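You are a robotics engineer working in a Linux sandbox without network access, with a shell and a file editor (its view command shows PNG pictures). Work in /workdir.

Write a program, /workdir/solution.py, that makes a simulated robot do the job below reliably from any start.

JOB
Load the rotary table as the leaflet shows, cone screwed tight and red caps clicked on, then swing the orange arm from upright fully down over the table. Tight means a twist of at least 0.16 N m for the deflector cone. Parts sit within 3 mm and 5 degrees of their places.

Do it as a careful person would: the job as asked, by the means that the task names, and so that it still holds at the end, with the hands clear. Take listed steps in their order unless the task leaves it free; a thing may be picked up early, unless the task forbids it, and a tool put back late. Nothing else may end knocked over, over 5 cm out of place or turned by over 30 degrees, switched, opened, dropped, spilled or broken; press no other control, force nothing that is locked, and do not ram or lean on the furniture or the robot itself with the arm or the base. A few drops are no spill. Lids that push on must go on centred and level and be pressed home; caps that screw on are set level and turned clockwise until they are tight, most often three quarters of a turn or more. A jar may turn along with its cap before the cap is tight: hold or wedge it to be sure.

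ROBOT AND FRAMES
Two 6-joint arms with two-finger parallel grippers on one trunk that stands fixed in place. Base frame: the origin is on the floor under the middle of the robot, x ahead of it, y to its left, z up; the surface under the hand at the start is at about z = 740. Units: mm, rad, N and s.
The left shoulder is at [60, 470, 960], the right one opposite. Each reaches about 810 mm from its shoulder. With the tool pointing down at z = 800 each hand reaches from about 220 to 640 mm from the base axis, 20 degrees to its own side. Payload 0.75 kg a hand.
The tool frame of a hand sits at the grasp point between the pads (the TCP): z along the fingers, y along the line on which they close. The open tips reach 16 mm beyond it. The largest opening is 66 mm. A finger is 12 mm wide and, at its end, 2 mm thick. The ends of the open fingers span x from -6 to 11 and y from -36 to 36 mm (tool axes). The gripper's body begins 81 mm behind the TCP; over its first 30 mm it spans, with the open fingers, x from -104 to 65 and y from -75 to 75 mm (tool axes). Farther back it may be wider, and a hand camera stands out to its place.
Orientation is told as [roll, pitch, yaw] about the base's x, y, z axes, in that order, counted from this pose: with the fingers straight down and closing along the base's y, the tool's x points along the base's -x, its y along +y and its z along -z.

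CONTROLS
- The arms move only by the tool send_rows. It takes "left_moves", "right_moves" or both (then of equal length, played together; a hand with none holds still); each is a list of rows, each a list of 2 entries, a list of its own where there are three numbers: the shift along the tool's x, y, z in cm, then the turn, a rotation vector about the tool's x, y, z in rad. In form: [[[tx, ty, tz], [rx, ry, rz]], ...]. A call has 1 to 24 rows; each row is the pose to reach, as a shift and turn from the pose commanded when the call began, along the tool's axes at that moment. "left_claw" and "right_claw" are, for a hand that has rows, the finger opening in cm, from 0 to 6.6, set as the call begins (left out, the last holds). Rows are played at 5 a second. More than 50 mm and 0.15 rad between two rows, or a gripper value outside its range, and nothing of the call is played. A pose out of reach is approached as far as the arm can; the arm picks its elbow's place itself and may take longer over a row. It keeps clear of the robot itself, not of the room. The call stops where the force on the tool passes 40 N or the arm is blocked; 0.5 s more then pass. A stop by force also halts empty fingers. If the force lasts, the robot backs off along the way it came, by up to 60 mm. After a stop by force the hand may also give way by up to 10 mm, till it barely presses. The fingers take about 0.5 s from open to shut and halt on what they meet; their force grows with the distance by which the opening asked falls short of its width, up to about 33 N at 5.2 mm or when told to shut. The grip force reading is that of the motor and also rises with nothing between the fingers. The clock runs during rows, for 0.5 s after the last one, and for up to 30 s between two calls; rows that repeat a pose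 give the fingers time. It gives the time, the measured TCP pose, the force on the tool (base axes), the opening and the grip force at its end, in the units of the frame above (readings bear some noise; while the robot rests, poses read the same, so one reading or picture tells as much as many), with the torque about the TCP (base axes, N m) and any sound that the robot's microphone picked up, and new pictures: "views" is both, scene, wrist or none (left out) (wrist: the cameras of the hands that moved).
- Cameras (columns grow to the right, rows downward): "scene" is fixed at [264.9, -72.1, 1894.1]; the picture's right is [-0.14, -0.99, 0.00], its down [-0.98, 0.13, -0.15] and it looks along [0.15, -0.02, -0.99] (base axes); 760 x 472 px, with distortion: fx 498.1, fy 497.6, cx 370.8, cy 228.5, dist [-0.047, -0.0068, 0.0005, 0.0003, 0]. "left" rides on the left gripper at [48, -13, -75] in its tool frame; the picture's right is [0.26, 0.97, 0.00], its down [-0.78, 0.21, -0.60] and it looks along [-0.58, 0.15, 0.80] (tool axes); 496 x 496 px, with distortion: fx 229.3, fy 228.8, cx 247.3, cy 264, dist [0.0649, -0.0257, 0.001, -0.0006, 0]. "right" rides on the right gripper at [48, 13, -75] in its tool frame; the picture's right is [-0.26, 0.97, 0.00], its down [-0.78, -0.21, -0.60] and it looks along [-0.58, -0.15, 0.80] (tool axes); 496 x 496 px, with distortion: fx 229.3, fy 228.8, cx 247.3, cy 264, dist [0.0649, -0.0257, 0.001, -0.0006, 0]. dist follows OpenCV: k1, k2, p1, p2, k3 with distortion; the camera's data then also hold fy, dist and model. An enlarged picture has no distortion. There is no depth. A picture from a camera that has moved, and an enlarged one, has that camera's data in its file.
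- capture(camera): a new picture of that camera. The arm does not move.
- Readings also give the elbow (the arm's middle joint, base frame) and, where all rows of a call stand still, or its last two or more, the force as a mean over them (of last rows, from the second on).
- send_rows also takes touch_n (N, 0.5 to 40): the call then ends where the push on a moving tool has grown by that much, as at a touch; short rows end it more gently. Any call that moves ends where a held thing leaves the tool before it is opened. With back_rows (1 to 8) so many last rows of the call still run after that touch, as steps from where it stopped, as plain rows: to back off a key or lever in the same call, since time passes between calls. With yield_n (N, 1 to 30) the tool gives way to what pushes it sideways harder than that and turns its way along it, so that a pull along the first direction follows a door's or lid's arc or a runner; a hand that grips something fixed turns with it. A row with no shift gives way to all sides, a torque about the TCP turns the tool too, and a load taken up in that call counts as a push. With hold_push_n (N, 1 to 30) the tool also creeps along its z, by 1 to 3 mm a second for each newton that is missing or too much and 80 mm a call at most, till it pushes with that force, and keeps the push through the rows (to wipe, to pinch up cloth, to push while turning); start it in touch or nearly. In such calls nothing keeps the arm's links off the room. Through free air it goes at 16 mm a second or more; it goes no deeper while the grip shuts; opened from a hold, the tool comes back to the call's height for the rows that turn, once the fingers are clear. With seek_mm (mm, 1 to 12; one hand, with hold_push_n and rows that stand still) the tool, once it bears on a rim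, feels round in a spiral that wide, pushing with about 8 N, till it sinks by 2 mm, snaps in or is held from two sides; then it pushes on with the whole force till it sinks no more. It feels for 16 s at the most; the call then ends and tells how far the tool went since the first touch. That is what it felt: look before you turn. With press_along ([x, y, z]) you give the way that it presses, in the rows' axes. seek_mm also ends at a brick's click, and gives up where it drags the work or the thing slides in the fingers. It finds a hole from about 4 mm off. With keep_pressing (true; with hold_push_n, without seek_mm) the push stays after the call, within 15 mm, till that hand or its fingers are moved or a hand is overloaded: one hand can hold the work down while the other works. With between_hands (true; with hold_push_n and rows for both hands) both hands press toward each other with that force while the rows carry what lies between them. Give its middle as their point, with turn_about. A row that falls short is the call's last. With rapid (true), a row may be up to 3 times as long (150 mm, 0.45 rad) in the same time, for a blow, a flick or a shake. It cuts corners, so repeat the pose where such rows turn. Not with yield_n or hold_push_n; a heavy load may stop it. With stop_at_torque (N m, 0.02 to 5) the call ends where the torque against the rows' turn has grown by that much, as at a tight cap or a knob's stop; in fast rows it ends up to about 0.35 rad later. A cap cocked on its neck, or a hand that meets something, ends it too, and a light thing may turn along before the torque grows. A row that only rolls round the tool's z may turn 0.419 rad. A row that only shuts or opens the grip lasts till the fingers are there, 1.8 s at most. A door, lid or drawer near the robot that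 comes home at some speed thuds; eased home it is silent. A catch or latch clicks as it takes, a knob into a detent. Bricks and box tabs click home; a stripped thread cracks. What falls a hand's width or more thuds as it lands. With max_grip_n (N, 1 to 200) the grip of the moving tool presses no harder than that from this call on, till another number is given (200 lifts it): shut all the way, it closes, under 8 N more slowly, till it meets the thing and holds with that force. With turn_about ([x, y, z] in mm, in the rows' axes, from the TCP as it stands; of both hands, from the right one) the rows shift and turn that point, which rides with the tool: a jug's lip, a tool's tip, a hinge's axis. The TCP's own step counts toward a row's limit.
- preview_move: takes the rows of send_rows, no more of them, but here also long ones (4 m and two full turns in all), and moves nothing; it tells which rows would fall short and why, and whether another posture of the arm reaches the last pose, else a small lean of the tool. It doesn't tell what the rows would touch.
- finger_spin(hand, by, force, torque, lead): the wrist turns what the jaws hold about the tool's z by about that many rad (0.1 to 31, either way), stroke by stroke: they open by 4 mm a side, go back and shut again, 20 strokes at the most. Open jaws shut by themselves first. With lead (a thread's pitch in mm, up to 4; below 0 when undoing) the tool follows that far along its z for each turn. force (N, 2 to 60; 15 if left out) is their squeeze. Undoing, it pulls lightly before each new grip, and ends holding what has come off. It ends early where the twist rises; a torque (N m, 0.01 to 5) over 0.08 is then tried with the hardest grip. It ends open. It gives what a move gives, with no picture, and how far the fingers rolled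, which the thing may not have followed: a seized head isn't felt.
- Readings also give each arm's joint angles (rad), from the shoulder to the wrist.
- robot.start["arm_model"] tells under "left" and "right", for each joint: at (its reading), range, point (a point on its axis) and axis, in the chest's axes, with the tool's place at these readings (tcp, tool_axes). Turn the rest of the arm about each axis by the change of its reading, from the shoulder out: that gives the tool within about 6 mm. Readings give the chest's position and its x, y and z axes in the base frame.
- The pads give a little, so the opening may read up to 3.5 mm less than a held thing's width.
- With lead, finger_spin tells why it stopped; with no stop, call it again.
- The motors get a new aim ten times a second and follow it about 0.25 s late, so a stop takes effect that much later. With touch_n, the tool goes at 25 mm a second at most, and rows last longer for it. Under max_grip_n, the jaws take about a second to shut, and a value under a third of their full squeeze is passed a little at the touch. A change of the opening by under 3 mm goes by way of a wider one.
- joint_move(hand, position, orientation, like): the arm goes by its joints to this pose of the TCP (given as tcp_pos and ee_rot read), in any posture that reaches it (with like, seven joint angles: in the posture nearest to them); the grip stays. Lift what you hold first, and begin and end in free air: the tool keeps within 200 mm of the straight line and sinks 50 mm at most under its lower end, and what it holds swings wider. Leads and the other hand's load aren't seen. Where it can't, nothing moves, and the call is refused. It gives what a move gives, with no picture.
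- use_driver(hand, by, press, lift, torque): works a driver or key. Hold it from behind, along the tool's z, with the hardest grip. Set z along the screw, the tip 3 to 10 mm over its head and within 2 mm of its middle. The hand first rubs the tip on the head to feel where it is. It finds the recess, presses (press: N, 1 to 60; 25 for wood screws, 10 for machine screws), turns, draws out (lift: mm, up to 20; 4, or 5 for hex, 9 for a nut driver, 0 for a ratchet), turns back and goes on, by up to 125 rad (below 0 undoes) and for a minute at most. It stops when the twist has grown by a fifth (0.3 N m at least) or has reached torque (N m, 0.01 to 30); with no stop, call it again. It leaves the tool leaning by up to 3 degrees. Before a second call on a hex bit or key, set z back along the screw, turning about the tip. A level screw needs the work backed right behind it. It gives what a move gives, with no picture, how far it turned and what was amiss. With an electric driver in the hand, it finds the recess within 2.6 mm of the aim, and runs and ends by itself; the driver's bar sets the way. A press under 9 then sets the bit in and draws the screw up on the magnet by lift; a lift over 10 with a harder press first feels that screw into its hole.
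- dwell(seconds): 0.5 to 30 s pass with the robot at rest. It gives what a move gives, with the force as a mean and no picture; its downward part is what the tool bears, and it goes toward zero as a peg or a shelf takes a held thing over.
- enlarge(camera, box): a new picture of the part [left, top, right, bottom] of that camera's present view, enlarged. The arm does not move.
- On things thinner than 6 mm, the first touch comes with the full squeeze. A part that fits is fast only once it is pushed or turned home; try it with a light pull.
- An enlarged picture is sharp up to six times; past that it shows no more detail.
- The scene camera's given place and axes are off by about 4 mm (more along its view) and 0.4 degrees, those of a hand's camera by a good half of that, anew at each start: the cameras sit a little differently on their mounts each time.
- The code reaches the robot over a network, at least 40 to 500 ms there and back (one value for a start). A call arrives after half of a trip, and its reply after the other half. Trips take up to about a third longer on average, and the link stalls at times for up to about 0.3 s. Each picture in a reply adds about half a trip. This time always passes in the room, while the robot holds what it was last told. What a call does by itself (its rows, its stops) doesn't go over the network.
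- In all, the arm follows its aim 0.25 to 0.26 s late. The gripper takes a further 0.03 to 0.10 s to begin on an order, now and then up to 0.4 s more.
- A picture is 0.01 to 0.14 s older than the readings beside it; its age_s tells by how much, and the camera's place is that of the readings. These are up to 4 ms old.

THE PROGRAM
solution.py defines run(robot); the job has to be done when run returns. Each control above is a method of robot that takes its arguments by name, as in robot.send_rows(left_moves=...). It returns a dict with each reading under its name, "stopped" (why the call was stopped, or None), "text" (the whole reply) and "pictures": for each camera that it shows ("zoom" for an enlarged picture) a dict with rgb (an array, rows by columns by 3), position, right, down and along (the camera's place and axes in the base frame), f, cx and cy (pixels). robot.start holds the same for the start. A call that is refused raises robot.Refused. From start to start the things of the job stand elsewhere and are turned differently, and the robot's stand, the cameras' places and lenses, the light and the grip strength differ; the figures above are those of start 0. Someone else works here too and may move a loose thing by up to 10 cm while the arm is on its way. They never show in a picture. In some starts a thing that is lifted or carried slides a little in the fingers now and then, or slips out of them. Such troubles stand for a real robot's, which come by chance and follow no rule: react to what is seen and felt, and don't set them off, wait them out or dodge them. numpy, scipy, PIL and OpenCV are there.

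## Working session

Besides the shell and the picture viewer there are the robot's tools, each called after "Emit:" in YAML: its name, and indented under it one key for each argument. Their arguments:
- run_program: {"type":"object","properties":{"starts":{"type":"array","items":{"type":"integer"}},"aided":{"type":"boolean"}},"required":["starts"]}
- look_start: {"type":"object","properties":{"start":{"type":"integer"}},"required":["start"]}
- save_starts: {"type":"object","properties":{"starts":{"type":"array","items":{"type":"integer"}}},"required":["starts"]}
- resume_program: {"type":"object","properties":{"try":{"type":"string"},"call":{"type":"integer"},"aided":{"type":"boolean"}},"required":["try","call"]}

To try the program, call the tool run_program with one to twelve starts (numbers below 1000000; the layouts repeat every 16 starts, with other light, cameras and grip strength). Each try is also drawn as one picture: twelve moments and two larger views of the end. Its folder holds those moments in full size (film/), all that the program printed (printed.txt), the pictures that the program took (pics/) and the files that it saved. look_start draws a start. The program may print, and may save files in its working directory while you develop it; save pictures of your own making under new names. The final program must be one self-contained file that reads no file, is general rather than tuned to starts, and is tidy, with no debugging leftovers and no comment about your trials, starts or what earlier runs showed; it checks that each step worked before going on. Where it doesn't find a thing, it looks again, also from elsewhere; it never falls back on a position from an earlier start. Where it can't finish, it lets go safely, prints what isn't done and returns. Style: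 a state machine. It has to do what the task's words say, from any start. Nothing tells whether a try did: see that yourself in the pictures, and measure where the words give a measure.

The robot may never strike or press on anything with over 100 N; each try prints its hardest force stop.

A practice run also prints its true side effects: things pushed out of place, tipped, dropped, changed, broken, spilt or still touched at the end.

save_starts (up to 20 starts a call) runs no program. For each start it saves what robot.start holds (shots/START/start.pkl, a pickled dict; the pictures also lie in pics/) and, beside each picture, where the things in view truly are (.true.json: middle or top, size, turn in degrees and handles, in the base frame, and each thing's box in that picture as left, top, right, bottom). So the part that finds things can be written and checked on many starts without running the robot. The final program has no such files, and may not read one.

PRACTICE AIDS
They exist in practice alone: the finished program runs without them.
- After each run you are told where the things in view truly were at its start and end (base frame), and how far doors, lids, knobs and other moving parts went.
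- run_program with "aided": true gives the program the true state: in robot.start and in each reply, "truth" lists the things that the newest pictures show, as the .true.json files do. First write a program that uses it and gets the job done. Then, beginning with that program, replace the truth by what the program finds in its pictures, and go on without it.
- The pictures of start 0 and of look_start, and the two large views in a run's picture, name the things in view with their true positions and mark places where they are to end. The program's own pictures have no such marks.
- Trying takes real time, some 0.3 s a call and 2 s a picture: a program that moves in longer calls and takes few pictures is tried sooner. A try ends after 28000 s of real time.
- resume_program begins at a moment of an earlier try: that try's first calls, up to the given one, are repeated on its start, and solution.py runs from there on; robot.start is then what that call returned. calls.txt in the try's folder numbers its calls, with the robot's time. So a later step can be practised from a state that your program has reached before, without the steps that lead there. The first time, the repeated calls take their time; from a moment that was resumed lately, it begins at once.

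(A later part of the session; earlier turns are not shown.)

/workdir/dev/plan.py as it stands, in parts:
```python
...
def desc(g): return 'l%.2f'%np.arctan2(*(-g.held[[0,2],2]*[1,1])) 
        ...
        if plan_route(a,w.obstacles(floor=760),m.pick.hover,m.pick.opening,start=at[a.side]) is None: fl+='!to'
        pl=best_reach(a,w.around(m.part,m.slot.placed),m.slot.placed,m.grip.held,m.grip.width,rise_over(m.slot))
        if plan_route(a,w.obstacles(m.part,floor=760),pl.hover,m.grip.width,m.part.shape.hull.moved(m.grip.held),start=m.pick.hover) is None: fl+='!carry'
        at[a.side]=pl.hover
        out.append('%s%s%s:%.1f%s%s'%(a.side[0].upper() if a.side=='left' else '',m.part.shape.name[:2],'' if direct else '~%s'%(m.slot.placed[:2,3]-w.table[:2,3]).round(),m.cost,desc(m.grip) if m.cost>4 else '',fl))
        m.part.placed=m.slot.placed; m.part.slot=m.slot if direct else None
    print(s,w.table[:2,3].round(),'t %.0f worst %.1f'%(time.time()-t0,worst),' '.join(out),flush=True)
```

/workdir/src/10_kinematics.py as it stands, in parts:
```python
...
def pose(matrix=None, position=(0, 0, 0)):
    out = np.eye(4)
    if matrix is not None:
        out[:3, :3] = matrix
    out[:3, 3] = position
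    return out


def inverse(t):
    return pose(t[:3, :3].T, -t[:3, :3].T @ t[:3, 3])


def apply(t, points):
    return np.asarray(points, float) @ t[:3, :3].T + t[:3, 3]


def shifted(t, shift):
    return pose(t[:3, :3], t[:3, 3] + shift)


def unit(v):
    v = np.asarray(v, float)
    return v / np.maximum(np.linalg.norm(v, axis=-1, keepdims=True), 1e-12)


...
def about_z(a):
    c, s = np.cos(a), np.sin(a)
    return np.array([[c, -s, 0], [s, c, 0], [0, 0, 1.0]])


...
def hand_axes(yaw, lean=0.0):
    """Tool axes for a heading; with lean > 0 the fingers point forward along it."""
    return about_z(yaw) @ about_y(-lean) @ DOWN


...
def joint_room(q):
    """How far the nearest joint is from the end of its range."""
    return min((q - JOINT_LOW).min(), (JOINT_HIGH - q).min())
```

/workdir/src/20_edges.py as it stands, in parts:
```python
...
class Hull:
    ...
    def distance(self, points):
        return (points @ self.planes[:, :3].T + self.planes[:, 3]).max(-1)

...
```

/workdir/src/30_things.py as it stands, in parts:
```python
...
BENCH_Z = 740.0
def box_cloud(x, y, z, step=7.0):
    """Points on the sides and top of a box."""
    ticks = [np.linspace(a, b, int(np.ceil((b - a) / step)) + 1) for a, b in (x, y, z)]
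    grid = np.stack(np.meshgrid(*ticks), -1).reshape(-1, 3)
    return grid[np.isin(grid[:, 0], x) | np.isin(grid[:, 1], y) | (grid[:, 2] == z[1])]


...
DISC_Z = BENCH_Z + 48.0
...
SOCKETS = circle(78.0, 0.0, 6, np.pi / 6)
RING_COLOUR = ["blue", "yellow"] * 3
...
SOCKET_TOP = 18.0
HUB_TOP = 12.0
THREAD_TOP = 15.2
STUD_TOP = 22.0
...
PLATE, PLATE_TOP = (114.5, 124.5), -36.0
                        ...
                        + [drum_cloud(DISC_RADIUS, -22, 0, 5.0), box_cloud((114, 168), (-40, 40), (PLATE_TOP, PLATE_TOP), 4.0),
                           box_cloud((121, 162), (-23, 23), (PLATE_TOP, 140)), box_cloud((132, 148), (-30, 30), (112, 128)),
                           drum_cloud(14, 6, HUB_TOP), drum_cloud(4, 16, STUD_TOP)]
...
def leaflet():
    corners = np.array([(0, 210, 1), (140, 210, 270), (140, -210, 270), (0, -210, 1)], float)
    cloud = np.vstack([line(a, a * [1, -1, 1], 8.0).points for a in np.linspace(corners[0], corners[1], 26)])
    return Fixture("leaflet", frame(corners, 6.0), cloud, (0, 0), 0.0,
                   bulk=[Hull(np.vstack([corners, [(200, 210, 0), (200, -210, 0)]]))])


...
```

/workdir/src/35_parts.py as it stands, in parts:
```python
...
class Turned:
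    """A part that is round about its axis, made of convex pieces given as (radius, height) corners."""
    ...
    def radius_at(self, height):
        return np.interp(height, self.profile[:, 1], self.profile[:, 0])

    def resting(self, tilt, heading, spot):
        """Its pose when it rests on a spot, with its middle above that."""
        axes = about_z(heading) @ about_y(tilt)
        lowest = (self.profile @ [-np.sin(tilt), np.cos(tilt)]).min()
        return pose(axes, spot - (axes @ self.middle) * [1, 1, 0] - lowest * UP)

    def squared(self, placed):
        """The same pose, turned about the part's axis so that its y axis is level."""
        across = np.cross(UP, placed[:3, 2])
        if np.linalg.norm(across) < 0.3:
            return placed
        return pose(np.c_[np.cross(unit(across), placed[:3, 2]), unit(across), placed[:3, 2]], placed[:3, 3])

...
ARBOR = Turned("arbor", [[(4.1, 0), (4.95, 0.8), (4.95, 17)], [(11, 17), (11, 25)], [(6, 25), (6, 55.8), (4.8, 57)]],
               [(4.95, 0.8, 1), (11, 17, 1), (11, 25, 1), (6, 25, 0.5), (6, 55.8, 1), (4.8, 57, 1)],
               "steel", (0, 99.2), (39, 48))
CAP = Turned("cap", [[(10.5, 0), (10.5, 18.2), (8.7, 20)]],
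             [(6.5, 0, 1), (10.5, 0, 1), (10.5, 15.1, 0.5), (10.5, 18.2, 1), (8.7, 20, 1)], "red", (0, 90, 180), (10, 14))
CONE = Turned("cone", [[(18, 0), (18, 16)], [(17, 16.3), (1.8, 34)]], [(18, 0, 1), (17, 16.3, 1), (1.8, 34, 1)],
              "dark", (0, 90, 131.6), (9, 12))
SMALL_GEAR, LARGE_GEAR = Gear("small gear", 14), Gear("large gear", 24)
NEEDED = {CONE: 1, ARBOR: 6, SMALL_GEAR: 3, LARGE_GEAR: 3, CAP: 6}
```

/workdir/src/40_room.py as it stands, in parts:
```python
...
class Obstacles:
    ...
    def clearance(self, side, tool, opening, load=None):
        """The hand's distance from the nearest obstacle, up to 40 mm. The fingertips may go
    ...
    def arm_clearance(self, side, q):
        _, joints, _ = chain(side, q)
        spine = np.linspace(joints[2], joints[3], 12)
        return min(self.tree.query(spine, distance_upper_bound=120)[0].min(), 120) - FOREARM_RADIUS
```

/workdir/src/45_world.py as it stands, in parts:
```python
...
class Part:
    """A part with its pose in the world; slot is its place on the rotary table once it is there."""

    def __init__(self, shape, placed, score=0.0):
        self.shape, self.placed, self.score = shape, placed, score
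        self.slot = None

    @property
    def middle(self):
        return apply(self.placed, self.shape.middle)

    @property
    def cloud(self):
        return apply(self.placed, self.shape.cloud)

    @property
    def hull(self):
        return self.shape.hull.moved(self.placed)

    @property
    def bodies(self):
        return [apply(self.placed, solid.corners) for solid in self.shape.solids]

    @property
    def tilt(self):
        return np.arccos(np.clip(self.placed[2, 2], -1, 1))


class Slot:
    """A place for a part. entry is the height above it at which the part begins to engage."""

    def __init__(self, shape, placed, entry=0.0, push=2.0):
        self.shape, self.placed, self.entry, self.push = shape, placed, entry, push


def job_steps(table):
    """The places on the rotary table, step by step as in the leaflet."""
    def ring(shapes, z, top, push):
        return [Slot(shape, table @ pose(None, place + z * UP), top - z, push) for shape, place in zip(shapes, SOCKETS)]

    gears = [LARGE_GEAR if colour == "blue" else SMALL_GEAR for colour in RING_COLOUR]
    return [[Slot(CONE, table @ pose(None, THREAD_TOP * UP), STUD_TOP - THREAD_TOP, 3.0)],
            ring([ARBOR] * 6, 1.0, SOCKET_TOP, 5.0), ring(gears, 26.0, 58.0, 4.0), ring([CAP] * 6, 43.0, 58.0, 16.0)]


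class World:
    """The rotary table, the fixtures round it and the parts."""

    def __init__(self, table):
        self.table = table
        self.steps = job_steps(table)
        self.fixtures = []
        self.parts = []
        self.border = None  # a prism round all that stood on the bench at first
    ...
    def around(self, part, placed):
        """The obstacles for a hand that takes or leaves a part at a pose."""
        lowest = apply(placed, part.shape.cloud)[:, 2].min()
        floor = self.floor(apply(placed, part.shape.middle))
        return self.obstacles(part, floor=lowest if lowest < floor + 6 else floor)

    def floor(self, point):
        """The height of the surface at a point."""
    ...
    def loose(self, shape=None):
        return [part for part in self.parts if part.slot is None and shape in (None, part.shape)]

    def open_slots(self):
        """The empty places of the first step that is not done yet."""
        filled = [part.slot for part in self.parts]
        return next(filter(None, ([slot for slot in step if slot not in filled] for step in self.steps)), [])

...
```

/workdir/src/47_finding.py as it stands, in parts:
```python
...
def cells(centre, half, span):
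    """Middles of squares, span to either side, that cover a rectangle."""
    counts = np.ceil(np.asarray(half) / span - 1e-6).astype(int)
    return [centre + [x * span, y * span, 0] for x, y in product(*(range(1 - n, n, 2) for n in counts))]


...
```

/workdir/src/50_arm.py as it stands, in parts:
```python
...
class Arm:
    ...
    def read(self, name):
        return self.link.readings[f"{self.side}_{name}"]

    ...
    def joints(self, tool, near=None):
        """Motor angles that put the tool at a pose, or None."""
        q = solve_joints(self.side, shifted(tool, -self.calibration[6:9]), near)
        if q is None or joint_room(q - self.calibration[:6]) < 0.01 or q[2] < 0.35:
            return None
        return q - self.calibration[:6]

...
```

```bash
cd /workdir; cat > src/60_grasps.py <<'EOF'
# ---------------------------------------------------------------- choosing grasps

PINCH = np.array([2.5, 0.0, 12.0])  # the spot between the fingertips that holds a part, in the tool frame
LEANS = (0.0, 0.3, 0.55, 0.7, 0.85, 1.0, 1.2, 1.5, 1.8, 2.1, 2.35)
SPINS = [pose(about_z(angle)) for angle in np.arange(24) * np.pi / 12]
LEAST_ROOM = 2.0
PICK_RISE = 48.0
RELAY_COST = 7.0  # what putting a part down on the way is worth, in the measure of Reach.cost


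class Grip:
    """A way to hold a part: pinched at a height and aside from its axis, the tool leaning against that axis."""

    def __init__(self, shape, height, lean, aside=0.0):
        axes = hand_axes(0.0, lean).T
        self.held = pose(axes, PINCH - axes @ [aside, 0, height])
        self.width = 2 * shape.radius_at(height)
        self.cost = 2.5 * abs(lean) + 1.5 * (lean < 0) + 0.7 * (height != shape.pinches[0])


GRIPS = {shape: [Grip(shape, height, lean) for height in shape.pinches for lean in {s * a for a in LEANS for s in (1, -1)}]
         for shape in NEEDED}


class Reach:
    """A tool pose at which an arm takes or leaves a part. It comes straight in from hover, which lies away from there."""

    def __init__(self, arm, tool, away, opening, room, cost):
        self.arm, self.tool, self.away, self.opening, self.room, self.cost = arm, tool, away, opening, room, cost
        self.hover = arm.joints(shifted(tool, away))


def strain(q):
    """How ill a posture suits fine work."""
    if q is None or q[2] < 0.55 or abs(q[4]) < 0.2 or joint_room(q * [1, 0, 1, 1, 1, 1]) < 0.15:
        return np.inf
    return (15 * max(q[1] - 1.1, 0) + 5 * max(1.0 - q[2], 0) + 1.2 * abs(q[3]) + 6 * max(0.6 - abs(q[4]), 0)
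            + 0.25 * abs(q[5]))


def strain_along(arm, tool, away, limit=np.inf):
    """The strain at a tool pose, if the arm can come there straight from away."""
    low = arm.joints(tool) if tool[2, 2] < -0.3 else None
    if strain(low) >= limit:
        return np.inf
    high = arm.joints(shifted(tool, away))
    return strain(low) if strain(high) < np.inf and np.abs(high - low).max() < 0.6 else np.inf


def room_along(arm, obstacles, tool, away, opening, least=LEAST_ROOM):
    room = obstacles.arm_clearance(arm.side, arm.joints(tool) + arm.calibration[:6]) - 3
    for share in (0, 0.3, 0.65, 1):
        if room >= least:
            room = min(room, obstacles.clearance(arm.side, shifted(tool, share * away), opening))
    return room


def best_reach(arm, obstacles, placed, held, width, rise, limit=np.inf):
    """The best way for an arm to have a held part at a pose, if one costs less than limit."""
    if np.linalg.norm(placed[:3, 3] - SHOULDER[arm.side]) > 830:
        return None
    best, tools = None, placed @ np.array(SPINS) @ inverse(held)
    for cost, tool in sorted(((strain_along(arm, tool, rise * UP, limit), tool) for tool in tools), key=lambda t: t[0]):
        for spare, extra in ((14, 0.0), (8, 2.0)):
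            if cost + extra < limit:
                opening = min(width + spare, FULL_OPENING)
                room = room_along(arm, obstacles, tool, rise * UP, opening)
                total = cost + extra + max(9 - room, 0) ** 2 / 8
                if room >= LEAST_ROOM and total < limit:
                    best, limit = Reach(arm, tool, rise * UP, opening, room, total), total
    return best


def best_of(arm, places, held, width, limit=np.inf):
    """Of places given as (label, obstacles, pose, rise, cost) the best one to reach, as (cost, label, reach)."""
    best = None
    for label, obstacles, placed, rise, cost in places:
        reach = best_reach(arm, obstacles, placed, held, width, rise, limit - cost)
        if reach:
            limit = cost + reach.cost
            best = limit, label, reach
    return best


def tight_pick(arm, obstacles, part, random):
    """A grip and a reach for a part in a corner, from all the ways to turn, roll and shift the hand; or None."""
    shape, placed = part.shape, part.shape.squared(part.placed)
    radius, cloud = shape.radius_at(shape.pinches[0]), part.cloud
    high = np.array([4.0, 1.3 + min(part.tilt, 1.2), min(0.45, 5 / radius), shape.pinches[-1] + 1, 0.27 * radius + 0.5, 14, 1.0])
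    low = np.r_[-high[:3], shape.pinches[0], -high[4], 4, -high[6]]

    def attempt(x):
        spin, lean, roll, height, aside, spare, slant = x
        grip = Grip(shape, height, lean, aside)
        tool = placed @ pose(about_z(spin)) @ inverse(grip.held) @ pose(rot([roll, 0, 0]), PINCH) @ pose(None, -PINCH)
        points = apply(inverse(tool), cloud) - PINCH
        across = points[(points[:, 2] < 8) & (np.abs(points[:, 0]) < 10 + abs(aside)), 1]
        tool = tool @ pose(None, [0, (across.max() + across.min()) / 2, 0])
        away = 36 * rot(slant * tool[:3, 1]) @ unit(UP - tool[:3, 1] * tool[2, 1])
        opening, effort = min(np.ptp(across) + spare, FULL_OPENING), strain_along(arm, tool, away)
        if effort == np.inf:
            return -np.inf, x, None, None
        room = room_along(arm, obstacles, tool, away, opening, -12)
        merit = min(room, spare / 2 + 0.5) - 1.5 * abs(roll) - 0.1 * abs(aside) - 0.5 * abs(slant) - 0.08 * effort
        return merit, x, grip, Reach(arm, tool, away, opening, room, effort)

    tries = sorted(map(attempt, random.uniform(low, high, (4000, 7))), key=lambda t: -t[0])[:8]
    for count, step in ((8, 0.12), (5, 0.06), (3, 0.04), (2, 0.02), (1, 0.01)):
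        tries = [found for found in tries[:count] if found[3]]
        for k, _ in product(range(len(tries)), range(70)):
            x = tries[k][1] + random.normal(0, step, 7) * np.r_[1, 1, 1, 3 * (high - low)[3:]]
            tries[k] = max(tries[k], attempt(np.clip(x, low, high)), key=lambda t: t[0])
        tries.sort(key=lambda t: -t[0])
    return tries[0][2:] if tries and tries[0][3].room > -1.5 else None


class Move:
    """A part to be taken with a grip and brought to a slot."""

    def __init__(self, part, grip, pick, slot, cost):
        self.part, self.grip, self.pick, self.slot, self.cost = part, grip, pick, slot, cost
        self.arm = pick.arm


class Planner:
    """Chooses which part goes where next, by which arm and with which grip."""

    def __init__(self, world, arms):
        self.world, self.arms = world, arms
        self.setbacks = []  # the grips that have failed
        self.settled = set()  # the loose parts that can wait for their turn, or that cannot be helped
        self.random = np.random.default_rng(0)

    def targets(self, part, slots):
        """For each arm, the slots as places for best_of. An arm fills first what the other one reaches worst."""
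        rooms, places = [self.world.around(part, slot.placed) for slot in slots], {}
        for arm in self.arms:
            other = SHOULDER[arm.side] * [1, -1, 1]
            spans = np.array([np.linalg.norm(slot.placed[:3, 3] - other) * (slot.guide is not None) for slot in slots])
            places[arm] = [(slot, room, slot.placed, max(slot.entry + 24, 40.0), slot.cost + 0.006 * (spans.max() - span))
                           for slot, room, span in zip(slots, rooms, spans)]
        return places

    def best_move(self, parts, slots, limit=np.inf, poses=None):
        """The cheapest way to bring one of the parts, all of one shape, to one of the slots."""
        if not slots:
            return None
        shape, best, targets = parts[0].shape, None, self.targets(parts[0], slots)
        poses = poses or [shape.squared(part.placed) for part in parts]
        sources = [(part, self.world.around(part, placed), placed, PICK_RISE, 0.0) for part, placed in zip(parts, poses)]
        choices = [(grip.cost + 2.0 * self.setbacks.count(grip), grip, arm) for grip in GRIPS[shape] for arm in self.arms]
        for base, grip, arm in sorted(choices, key=lambda choice: choice[0]):
            pick = base < limit and best_of(arm, sources, grip.held, grip.width, limit - base)
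            place = pick and best_of(arm, targets[arm], grip.held, grip.width, limit - base - pick[0])
            if place:
                limit = base + pick[0] + place[0]
                best = Move(pick[1], grip, pick[2], place[1], limit)
        return best

    def can_take(self, part, world):
        placed = part.shape.squared(part.placed)
        obstacles = world.around(part, placed)
        return any(best_reach(arm, obstacles, placed, grip.held, grip.width, PICK_RISE)
                   for grip in GRIPS[part.shape] for arm in self.arms)

    def stops(self, part, tilt, clear_of=None):
        """Places on the bench where a part could rest at a tilt, handy to the arms and with room round them."""
        world, shape, centre = self.world, part.shape, self.world.table[:3, 3]
        obstacles = world.obstacles(part)
        grid = np.array(cells(centre, (260, 520), 10.0))
        room = cKDTree(obstacles.points[:, :2]).query(grid[:, :2])[0]
        inside = -world.border.distance(grid * [1, 1, 0])
        shoulders = {min(SHOULDER, key=lambda side: np.linalg.norm(SHOULDER[side] - point)) for point in (part.middle, centre)}
        costs = (sum(np.maximum(np.linalg.norm((grid - SHOULDER[side])[:, :2], axis=1) - 470, 0) for side in shoulders)
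                 + 0.2 * np.linalg.norm(grid - centre, axis=1) - 3 * np.minimum(room, 55) - 3 * np.minimum(inside, 45)) / 100
        usable = (room > shape.radius + 14) & (inside > shape.radius + 4 + 15 * (tilt > 0))
        if clear_of is not None:
            usable &= np.linalg.norm((grid - clear_of)[:, :2], axis=1) > 120
        spots, slots = [], []
        for k in np.flatnonzero(usable)[np.argsort(costs[usable])]:
            spot = np.r_[grid[k, :2], world.floor(grid[k])]
            if len(slots) < 12 + 12 * (tilt > 0) and spot[2] < BENCH_Z + 5 and all(np.linalg.norm(spot - s) > 45 for s in spots):
                spots.append(spot)
                poses = [shape.resting(tilt, heading, spot) for heading in (np.arange(8) * np.pi / 4 if tilt else [0.0])]
                slots += [Slot(shape, placed, cost=costs[k] - costs[usable].min()) for placed in poses
                          if obstacles.tree.query(apply(placed, shape.cloud))[0].min() > 8]
        return slots

    def best_relay(self, part, slots, limit=np.inf):
        """The cheapest move to a free spot from where the part can go on to one of the slots."""
        best = None
        for tilt in part.shape.tilts[part.shape.tilts < part.tilt + 0.5] if self.can_take(part, self.world) else []:
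            for stop in self.stops(part, tilt):
                first = self.best_move([part], [stop], limit - RELAY_COST)
                second = first and self.best_move([part], slots, limit - RELAY_COST - first.cost, [stop.placed])
                if second:
                    first.cost += RELAY_COST + second.cost
                    best, limit = first, first.cost - 1.5
            if best:
                break
        return best

    def put_aside(self, part, most_tilt, clear_of=None):
        """A move that sets a part down on a free spot, as nearly upright as can be."""
        moves = (self.best_move([part], self.stops(part, tilt, clear_of)) for tilt in part.shape.tilts if tilt < most_tilt)
        return next(filter(None, moves), None)

    def best_place(self, arm, part, held, width, slots):
        """Where a held part goes, as (cost, slot, reach): to one of the slots, or else to a free spot."""
        for tilt in [None, *part.shape.tilts]:
            places = slots if tilt is None else self.stops(part, tilt)
            place = places and best_of(arm, self.targets(part, places)[arm], held, width)
            if place:
                return place
        return None

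    def free_up(self, part, slots):
        """A move for a part that no plain grip serves: it is tipped half-way up, a neighbour is set aside,
        or it is taken by whatever grip has room."""
        move = self.put_aside(part, part.tilt - 0.5)
        for other in sorted(self.world.loose(), key=lambda other: np.linalg.norm(other.middle - part.middle))[1:]:
            if not move and np.linalg.norm(other.middle - part.middle) < 90:
                move = self.put_aside(other, other.tilt + 0.5, part.middle)
        if move:
            return move
        obstacles = self.world.around(part, part.placed)
        picks = filter(None, (tight_pick(arm, obstacles, part, self.random) for arm in self.arms))
        for grip, pick in sorted(picks, key=lambda found: -found[1].room):
            place = self.best_place(pick.arm, part, grip.held, grip.width, slots)
            if place:
                return Move(part, grip, pick, place[1], pick.cost + place[0])
        return None

    def is_urgent(self, part):
        """Whether a loose part lies on the rotary table, or could not be taken once that is loaded."""
        if self.world.floor(part.middle) == DISC_Z:
            return True
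        later = copy(self.world)
        last = next(k for k, step in enumerate(later.steps) if any(slot.shape is part.shape for slot in step))
        later.parts = [Part(slot.shape, slot.placed) for step in later.steps[:last + 1] for slot in step]
        return np.linalg.norm(part.middle - later.table[:3, 3]) < 300 and not self.can_take(part, later)

    def next_move(self):
        """What to carry next, or None where nothing can be done."""
        slots = {shape: [slot for slot in self.world.open_slots() if slot.shape is shape] for shape in NEEDED}
        for part in self.world.loose():
            if part not in self.settled and self.is_urgent(part):
                move = (self.best_move([part], slots[part.shape]) or self.put_aside(part, part.tilt + 0.5)
                        or self.free_up(part, slots[part.shape]))
                if move:
                    return move
            self.settled.add(part)
        best, due = None, [part for part in self.world.loose() if slots[part.shape]]
        for shape in NEEDED:
            if parts := self.world.loose(shape):
                best = self.best_move(parts, slots[shape], best.cost if best else np.inf) or best
        for part in due:
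            if not best or (best.cost > RELAY_COST + 4 and best.slot.guide):
                best = self.best_relay(part, slots[part.shape], best.cost if best else np.inf) or best
        return best or next(filter(None, (self.free_up(part, slots[part.shape]) for part in due)), None)
EOF
python3 - <<'EOF'
p='/workdir/src/45_world.py'; s=open(p).read()
a=s.index('class Slot'); b=s.index('class World')
s=s[:a]+'''class Slot:
    """A place for a part. On the rotary table, guide is what it goes into or onto, and entry the height
    above the place at which it begins to do so. push is the force that seats it."""

    def __init__(self, shape, placed, guide=None, entry=0.0, push=2.0, cost=0.0):
        self.shape, self.placed, self.guide, self.entry, self.push, self.cost = shape, placed, guide, entry, push, cost


def job_steps(table):
    """The places on the rotary table, step by step as in the leaflet."""
    def ring(shapes, z, guides, push):
        return [Slot(shape, table @ pose(None, place + z * UP), guide, guide.top - DISC_Z - z, push)
                for shape, place, guide in zip(shapes, SOCKETS, guides)]

    sockets, arbors = ([Part(shape, table @ pose(None, place + z * UP)) for place in SOCKETS] for shape, z in ((SOCKET, 0), (ARBOR, 1)))
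    gears = [LARGE_GEAR if colour == "blue" else SMALL_GEAR for colour in RING_COLOUR]
    return [[Slot(CONE, table @ pose(None, THREAD_TOP * UP), Part(HUB, table), STUD_TOP - THREAD_TOP, 3.0)],
            ring([ARBOR] * 6, 1.0, sockets, 5.0), ring(gears, 26.0, arbors, 4.0), ring([CAP] * 6, 43.0, arbors, 18.0)]


'''+s[b:]
s=s.replace('''    @property
    def tilt(self):''','''    @property
    def top(self):
        return self.placed[2, 3] + self.shape.height

    @property
    def tilt(self):''')
open(p,'w').write(s)
p='/workdir/src/35_parts.py'; s=open(p).read()
s=s.replace('''NEEDED =''','''SOCKET = Turned("socket", [[(12, 0), (12, SOCKET_TOP)]], [(12, 0, 1), (12, SOCKET_TOP, 1), (6.3, SOCKET_TOP, 1)], "dark")
HUB = Turned("hub", [[(14, 0), (14, HUB_TOP)], [(3.3, HUB_TOP), (3.3, STUD_TOP)]], [(14, 0, 1), (14, HUB_TOP, 1), (3.3, STUD_TOP, 1)])
NEEDED =''')
open(p,'w').write(s)
p='/workdir/src/30_things.py'; s=open(p).read()
s=s.replace("box_cloud((121, 162), (-23, 23), (PLATE_TOP, 140))","box_cloud((121.5, 160.5), (-22, 22), (PLATE_TOP, 139), 5.0)")
open(p,'w').write(s)
p='/workdir/dev/plan.py'; s=open(p).read()
s=s.replace("pl=best_reach(a,w.around(m.part,m.slot.placed),m.slot.placed,m.grip.held,m.grip.width,rise_over(m.slot))","pl=P.best_place(a,m.part,m.grip.held,m.grip.width,[m.slot])[2]")
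s=s.replace("m.part.placed=m.slot.placed; m.part.slot=m.slot if direct else None","w.parts.remove(m.part); w.parts.append(Part(m.part.shape,m.slot.placed)); w.parts[-1].slot=m.slot if direct else None")
s=s.replace("desc(m.grip) if m.cost>4 else '',fl","(desc(m.grip) if m.cost>4 else '')+('' if m.grip in GRIPS[m.part.shape] else 'T%.1f'%m.pick.room),fl")
open(p,'w').write(s)
EOF
cd dev; export OMP_NUM_THREADS=1 OPENBLAS_NUM_THREADS=1; (timeout 560 python3 plan.py 0 1 2 3 4 5 6 7 > /tmp/p1.txt 2>&1 &  timeout 560 python3 plan.py 8 9 10 11 12 13 14 15 > /tmp/p2.txt 2>&1; wait); cat /tmp/p1.txt /tmp/p2.txt | cut -c1-700
```

```text
0 [ 506. -168.] t 43 worst 11.0 co:6.2l0.70 ar:0.1 ar:0.5 ar:1.3 ar:1.4 Lar:4.4l0.70 Lar:7.1l-0.85 sm:0.5 la:0.5 la:1.9 sm:2.2 sm:2.4 la:5.6l0.70 ca:0.8 Lca:5.7l0.85 Lca:6.4l0.70 Lca~[-150.   70.]:13.2l0.55 ca:1.3 Lca~[-150.  130.]:13.5l0.30 ca:2.6 STUCK [('cap', array([152.94,  73.93, -38.19]))]
1 [ 454. -317.] t 27 worst 9.7 ca~[ -70. -210.]:4.7l0.70 la~[ -10. -230.]:4.6l-0.26T4.8 co:0.3 ar:0.0 ar:0.4 ar:1.4 ar:2.3 ar:4.6l0.70 Lar~[-150.  130.]:11.4l0.70 ar:0.0 la:0.0 sm:0.4 la:0.4 la:0.9 sm:1.8 sm:2.2 ca:0.7 ca:1.1 ca:1.5 ca:1.8 ca:6.2l0.70 Lca~[-170.  270.]:10.9l0.30 ca:2.6
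2 [ 455. -228.] t 13 worst 1.3 co:1.1 ar:0.0 ar:0.4 ar:2.5 Lar:5.8l0.85 Lar:6.4l0.85 ar:8.8l0.85 la:0.0 la:0.4 sm:0.6 sm:1.3 sm:2.4 la:2.6 ca:0.7 ca:1.2 ca:4.6l0.55 ca:6.5l0.70 Lca:7.5l0.85 Lca:9.4l0.85
3 [ 453. -322.] t 29 worst 8.0 co:1.5 ar:0.0 ar:0.4 ar:1.3 ar:1.8 ar:1.9 Lca~[-30. 390.]:0.1 ar~[ -38. -230.]:14.7l1.80 ar:2.7 sm:0.4 sm:0.8 la:1.3 sm:1.3 la:3.1 la:4.8l-0.30 ca:0.9 ca:1.7 ca:4.1l0.55 ca:4.2l0.30 ca:7.6l0.70 ca:9.7l0.85
4 [ 456. -320.] t 36 worst 12.8 co:3.5 ar:0.0 ar:0.4 ar:3.3 ar:3.8 ar:5.5l0.70 Lar~[-10. 390.]:21.1l1.80 ar:6.5l1.20 la:0.1 sm:0.4 la:0.6 sm:0.9 sm:1.3 la:1.8 ca:0.7 ca:2.2 ca:2.8 ca:4.0l0.55 ca:4.0 Lca~[-150.  330.]:8.8l-0.00 ca:0.7
5 [ 453. -320.] t 34 worst 12.5 ca~[ -50. -250.]:9.7l0.85 sm~[ -70. -330.]:5.4l0.70T1.1 co:0.9 ar:0.0 ar:2.6 ar:3.6 ar:4.0 Lar~[-30. 410.]:9.5l-0.00 ar:2.5 Lar~[-30. 410.]:15.9l1.20 ar:2.5 la:0.0 sm:0.4 sm:0.8 la:1.1 sm:3.3 la:5.1l0.30 ca:0.7 ca:1.1 ca:1.5 ca:2.2 ca:2.1 ca:5.4l0.55
6 [ 451. -317.] t 26 worst 2.2 co:0.1 ar:0.0 ar:0.4 ar:1.3 ar:0.9 ar:1.3 ar:3.0 la:0.0 sm:0.4 la:0.9 sm:1.9 la:2.8 sm:4.1l0.30 ca:1.2 ca:2.3 ca:2.1 ca:5.7l0.70 ca:5.8l0.30 Lca~[-30. 370.]:11.0l0.30 ca:3.1
7 [ 461. -177.] t 14 worst 1.2 co:0.9 ar:2.5 ar:2.7 ar:2.6 Lar:3.8 Lar:4.2l0.70 ar:6.8l0.85 la:0.1 sm:0.4 la:0.7 sm:0.8 la:0.9 sm:3.4 ca:0.7 Lca:4.6l0.70 Lca:5.4l0.55 ca:7.2l0.70 Lca:10.7l1.00 Lca:10.4l1.00
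8 [ 447. -117.] t 36 worst 20.1 co:0.0 ar:0.1 ar:0.4 Lar:2.3 Lar:2.4 ar:3.5 Lar~[-42. 150.]:26.5l1.80 ar:10.0l1.20 la:0.0 sm:0.4 sm:1.4 sm:1.7 la:1.9 la:3.1 ca:2.1 Lca:3.4 Lca:3.9 ca:5.2l0.55 Lca:5.7l0.70 Lca~[-150.  150.]:10.1l-0.00 ca:2.4
9 [ 451. -121.] t 34 worst 12.9 co:1.5 ar:0.3 Lar:2.6 Lar:2.8 Lar:4.1l0.85 Lar:4.3l0.70 ar:8.7l0.85 la:0.2 sm:0.4 la:0.9 sm:2.2 sm:1.7 la:4.9l-0.00 ca:0.8 Lca:4.0 Lca:4.3l0.55 Lca:10.5l0.70 STUCK [('cap', array([150.05,  64.3 , -38.13])), ('cap', array([199.8 ,  70.24, -38.11]))]
10 [ 462. -165.] t 21 worst 7.2 Lca~[ 70. 230.]:16.2l0.85 ar~[ -10. -230.]:3.9T10.2 co:0.3 ar:0.0 ar:0.5 ar:1.3 ar:2.8 Lar:3.5 Lar:4.9l1.20 sm:0.4 la:0.9 sm:1.0 sm:1.5 la:1.7 la:2.1 ca:0.7 Lca:5.1l0.70 Lca:5.2l0.55 ca:7.1l0.70 Lca:9.5l1.00 Lca~[-150.   90.]:11.0l0.30 ca:3.1
11 [ 461. -322.] t 18 worst 1.2 ca~[ -10. -230.]:3.9 co:1.4 ar:0.0 ar:0.4 ar:0.8 ar:0.8 ar:1.8 ar:4.2l0.70 la:0.0 sm:0.4 la:0.5 la:1.0 sm:1.3 sm:1.0 ca:0.7 ca:1.1 ca:2.9 ca:4.1l0.55 ca:4.3l0.55 ca:4.6l0.55
12 [ 460. -315.] t 21 worst 1.6 co:0.1 ar:0.0 ar:1.2 ar:1.0 ar:2.2 ar:2.7 ar:7.2l0.85 la:0.6 sm:1.3 sm:1.2 sm:0.9 la:1.5 la:2.4 ca:1.0 ca:2.6 ca:2.5 ca:4.3l0.55 ca:5.0l0.55 Lca~[-70. 370.]:10.1l0.30 ca:1.9
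13 [ 445. -120.] t 22 worst 6.9 co:0.9 ar:0.1 ar:0.4 ar:1.1 ar:1.8 Lar:2.3 Lar~[-150.   50.]:10.8l0.30 ar:2.1 la:0.0 sm:0.4 la:1.0 sm:2.1 sm:2.3 la:3.2 Lca:3.5 Lca:3.7 Lca:5.5l0.85 Lca:6.2l0.70 Lca~[-150.   50.]:10.0l0.30 ca:0.9 Lca~[-150.   50.]:23.9l0.70 ca:3.2
14 [ 454. -219.] t 25 worst 3.7 ar~[  10. -270.]:5.6l1.00 co:0.1 ar:0.0 ar:0.4 ar:1.2 ar:3.2 Lar:5.1l1.00 ar:8.2l1.00 la:0.1 sm:0.6 la:1.2 sm:2.1 la:4.4l0.55 sm:12.5l-0.70 ca:0.7 ca:1.1 ca:1.5 ca:2.4 ca:4.7l0.55 ca:7.1l0.70
15 [ 456. -322.] t 54 worst 12.3 sm~[ -50. -350.]:4.5l0.93T5.8 co:3.0 ar:0.0 ar:0.4 ar:1.3 ar:4.5l-0.55 ar:5.5l0.70 ca~[-150.  130.]:4.2l0.70 ar~[ 42. 210.]:4.2l-1.95T4.1 ar~[ -38. -230.]:16.3l1.80 ar:2.7 la:0.0 sm:0.4 la:0.5 sm:0.8 la:1.8 sm:3.1 ca:0.7 ca:1.1 ca:3.2 ca:3.2 ca:5.8l0.70 Lca~[-50. 370.]:12.0l0.55 ca:2.1
```

```bash
cd /workdir; ls -la . src dev; wc -l src/*
```

```text
.:
total 48
drwxr-xr-x  9 agent agent 4096 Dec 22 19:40 .
drwxr-xr-x 22 root  root  4096 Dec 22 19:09 ..
drwxr-xr-x  4 agent agent 4096 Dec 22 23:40 dev
drwxr-xr-x  2 agent agent 4096 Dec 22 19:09 pics
drwxr-xr-x 35 agent agent 4096 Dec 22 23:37 runs
drwxr-xr-x 18 agent agent 4096 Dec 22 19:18 shots
-rw-r--r--  1 agent agent 1195 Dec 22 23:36 solution.py
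drwxr-xr-x  2 agent agent 4096 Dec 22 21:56 src
drwxr-xr-x  3 agent agent 4096 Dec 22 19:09 start0
drwxr-xr-x  2 agent agent 4096 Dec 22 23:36 view

dev:
total 148
drwxr-xr-x 4 agent agent 4096 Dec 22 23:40 .
drwxr-xr-x 9 agent agent 4096 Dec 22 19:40 ..
drwxr-xr-x 2 agent agent 4096 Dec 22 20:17 __pycache__
-rw-r--r-- 1 agent agent  834 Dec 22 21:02 build.py
drwxr-xr-x 2 agent agent 4096 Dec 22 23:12 cache
-rw-r--r-- 1 agent agent 1814 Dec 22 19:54 cal1.py
-rw-r--r-- 1 agent agent 2488 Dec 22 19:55 cal2.py
-rw-r--r-- 1 agent agent 3290 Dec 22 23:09 det.py
-rw-r--r-- 1 agent agent 2049 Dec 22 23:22 diag.py
-rw-r--r-- 1 agent agent 1844 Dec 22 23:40 diag2.py
-rw-r--r-- 1 agent agent 5704 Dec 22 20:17 exp.py
-rw-r--r-- 1 agent agent 1601 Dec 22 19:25 geo.py
-rw-r--r-- 1 agent agent 1004 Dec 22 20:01 lib.py
-rw-r--r-- 1 agent agent 2296 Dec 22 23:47 plan.py
-rw-r--r-- 1 agent agent 1461 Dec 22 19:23 rec.py
-rw-r--r-- 1 agent agent 2589 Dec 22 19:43 rigfit.py
-rw-r--r-- 1 agent agent  497 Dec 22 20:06 t1.py
-rw-r--r-- 1 agent agent 1349 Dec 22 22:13 t10.py
-rw-r--r-- 1 agent agent 1137 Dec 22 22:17 t11.py
-rw-r--r-- 1 agent agent  413 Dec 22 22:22 t12.py
-rw-r--r-- 1 agent agent 1160 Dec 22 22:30 t13.py
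-rw-r--r-- 1 agent agent 2009 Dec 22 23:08 t14.py
-rw-r--r-- 1 agent agent  672 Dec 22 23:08 t15.py
-rw-r--r-- 1 agent agent  403 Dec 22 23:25 t16.py
-rw-r--r-- 1 agent agent  879 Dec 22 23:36 t17.py
-rw-r--r-- 1 agent agent  330 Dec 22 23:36 t18.py
-rw-r--r-- 1 agent agent 1405 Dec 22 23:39 t19.py
-rw-r--r-- 1 agent agent 2517 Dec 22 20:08 t2.py
-rw-r--r-- 1 agent agent 2856 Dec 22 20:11 t3.py
-rw-r--r-- 1 agent agent  813 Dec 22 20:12 t4.py
-rw-r--r-- 1 agent agent  751 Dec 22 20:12 t5.py
-rw-r--r-- 1 agent agent  530 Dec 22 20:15 t6.py
-rw-r--r-- 1 agent agent  541 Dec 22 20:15 t7.py
-rw-r--r-- 1 agent agent  429 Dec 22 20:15 t8.py
-rw-r--r-- 1 agent agent 1690 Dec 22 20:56 t9.py
-rw-r--r-- 1 agent agent 1195 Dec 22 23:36 x_hull.py

src:
total 120
drwxr-xr-x 2 agent agent  4096 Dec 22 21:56 .
drwxr-xr-x 9 agent agent  4096 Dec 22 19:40 ..
-rw-r--r-- 1 agent agent   215 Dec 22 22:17 00_head.py
-rw-r--r-- 1 agent agent  4480 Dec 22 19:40 10_kinematics.py
-rw-r--r-- 1 agent agent 15645 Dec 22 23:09 20_edges.py
-rw-r--r-- 1 agent agent  5191 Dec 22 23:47 30_things.py
-rw-r--r-- 1 agent agent  6027 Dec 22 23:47 35_parts.py
-rw-r--r-- 1 agent agent  4003 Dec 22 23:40 40_room.py
-rw-r--r-- 1 agent agent  5885 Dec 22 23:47 45_world.py
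-rw-r--r-- 1 agent agent 10487 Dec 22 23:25 47_finding.py
-rw-r--r-- 1 agent agent 11381 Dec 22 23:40 50_arm.py
-rw-r--r-- 1 agent agent  5027 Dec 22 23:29 55_route.py
-rw-r--r-- 1 agent agent 14388 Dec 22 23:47 60_grasps.py
-rw-r--r-- 1 agent agent  6706 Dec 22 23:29 70_setup.py
    8 src/00_head.py
  138 src/10_kinematics.py
  311 src/20_edges.py
   96 src/30_things.py
  101 src/35_parts.py
   72 src/40_room.py
  130 src/45_world.py
  188 src/47_finding.py
  245 src/50_arm.py
   97 src/55_route.py
  260 src/60_grasps.py
  127 src/70_setup.py
 1773 total
```

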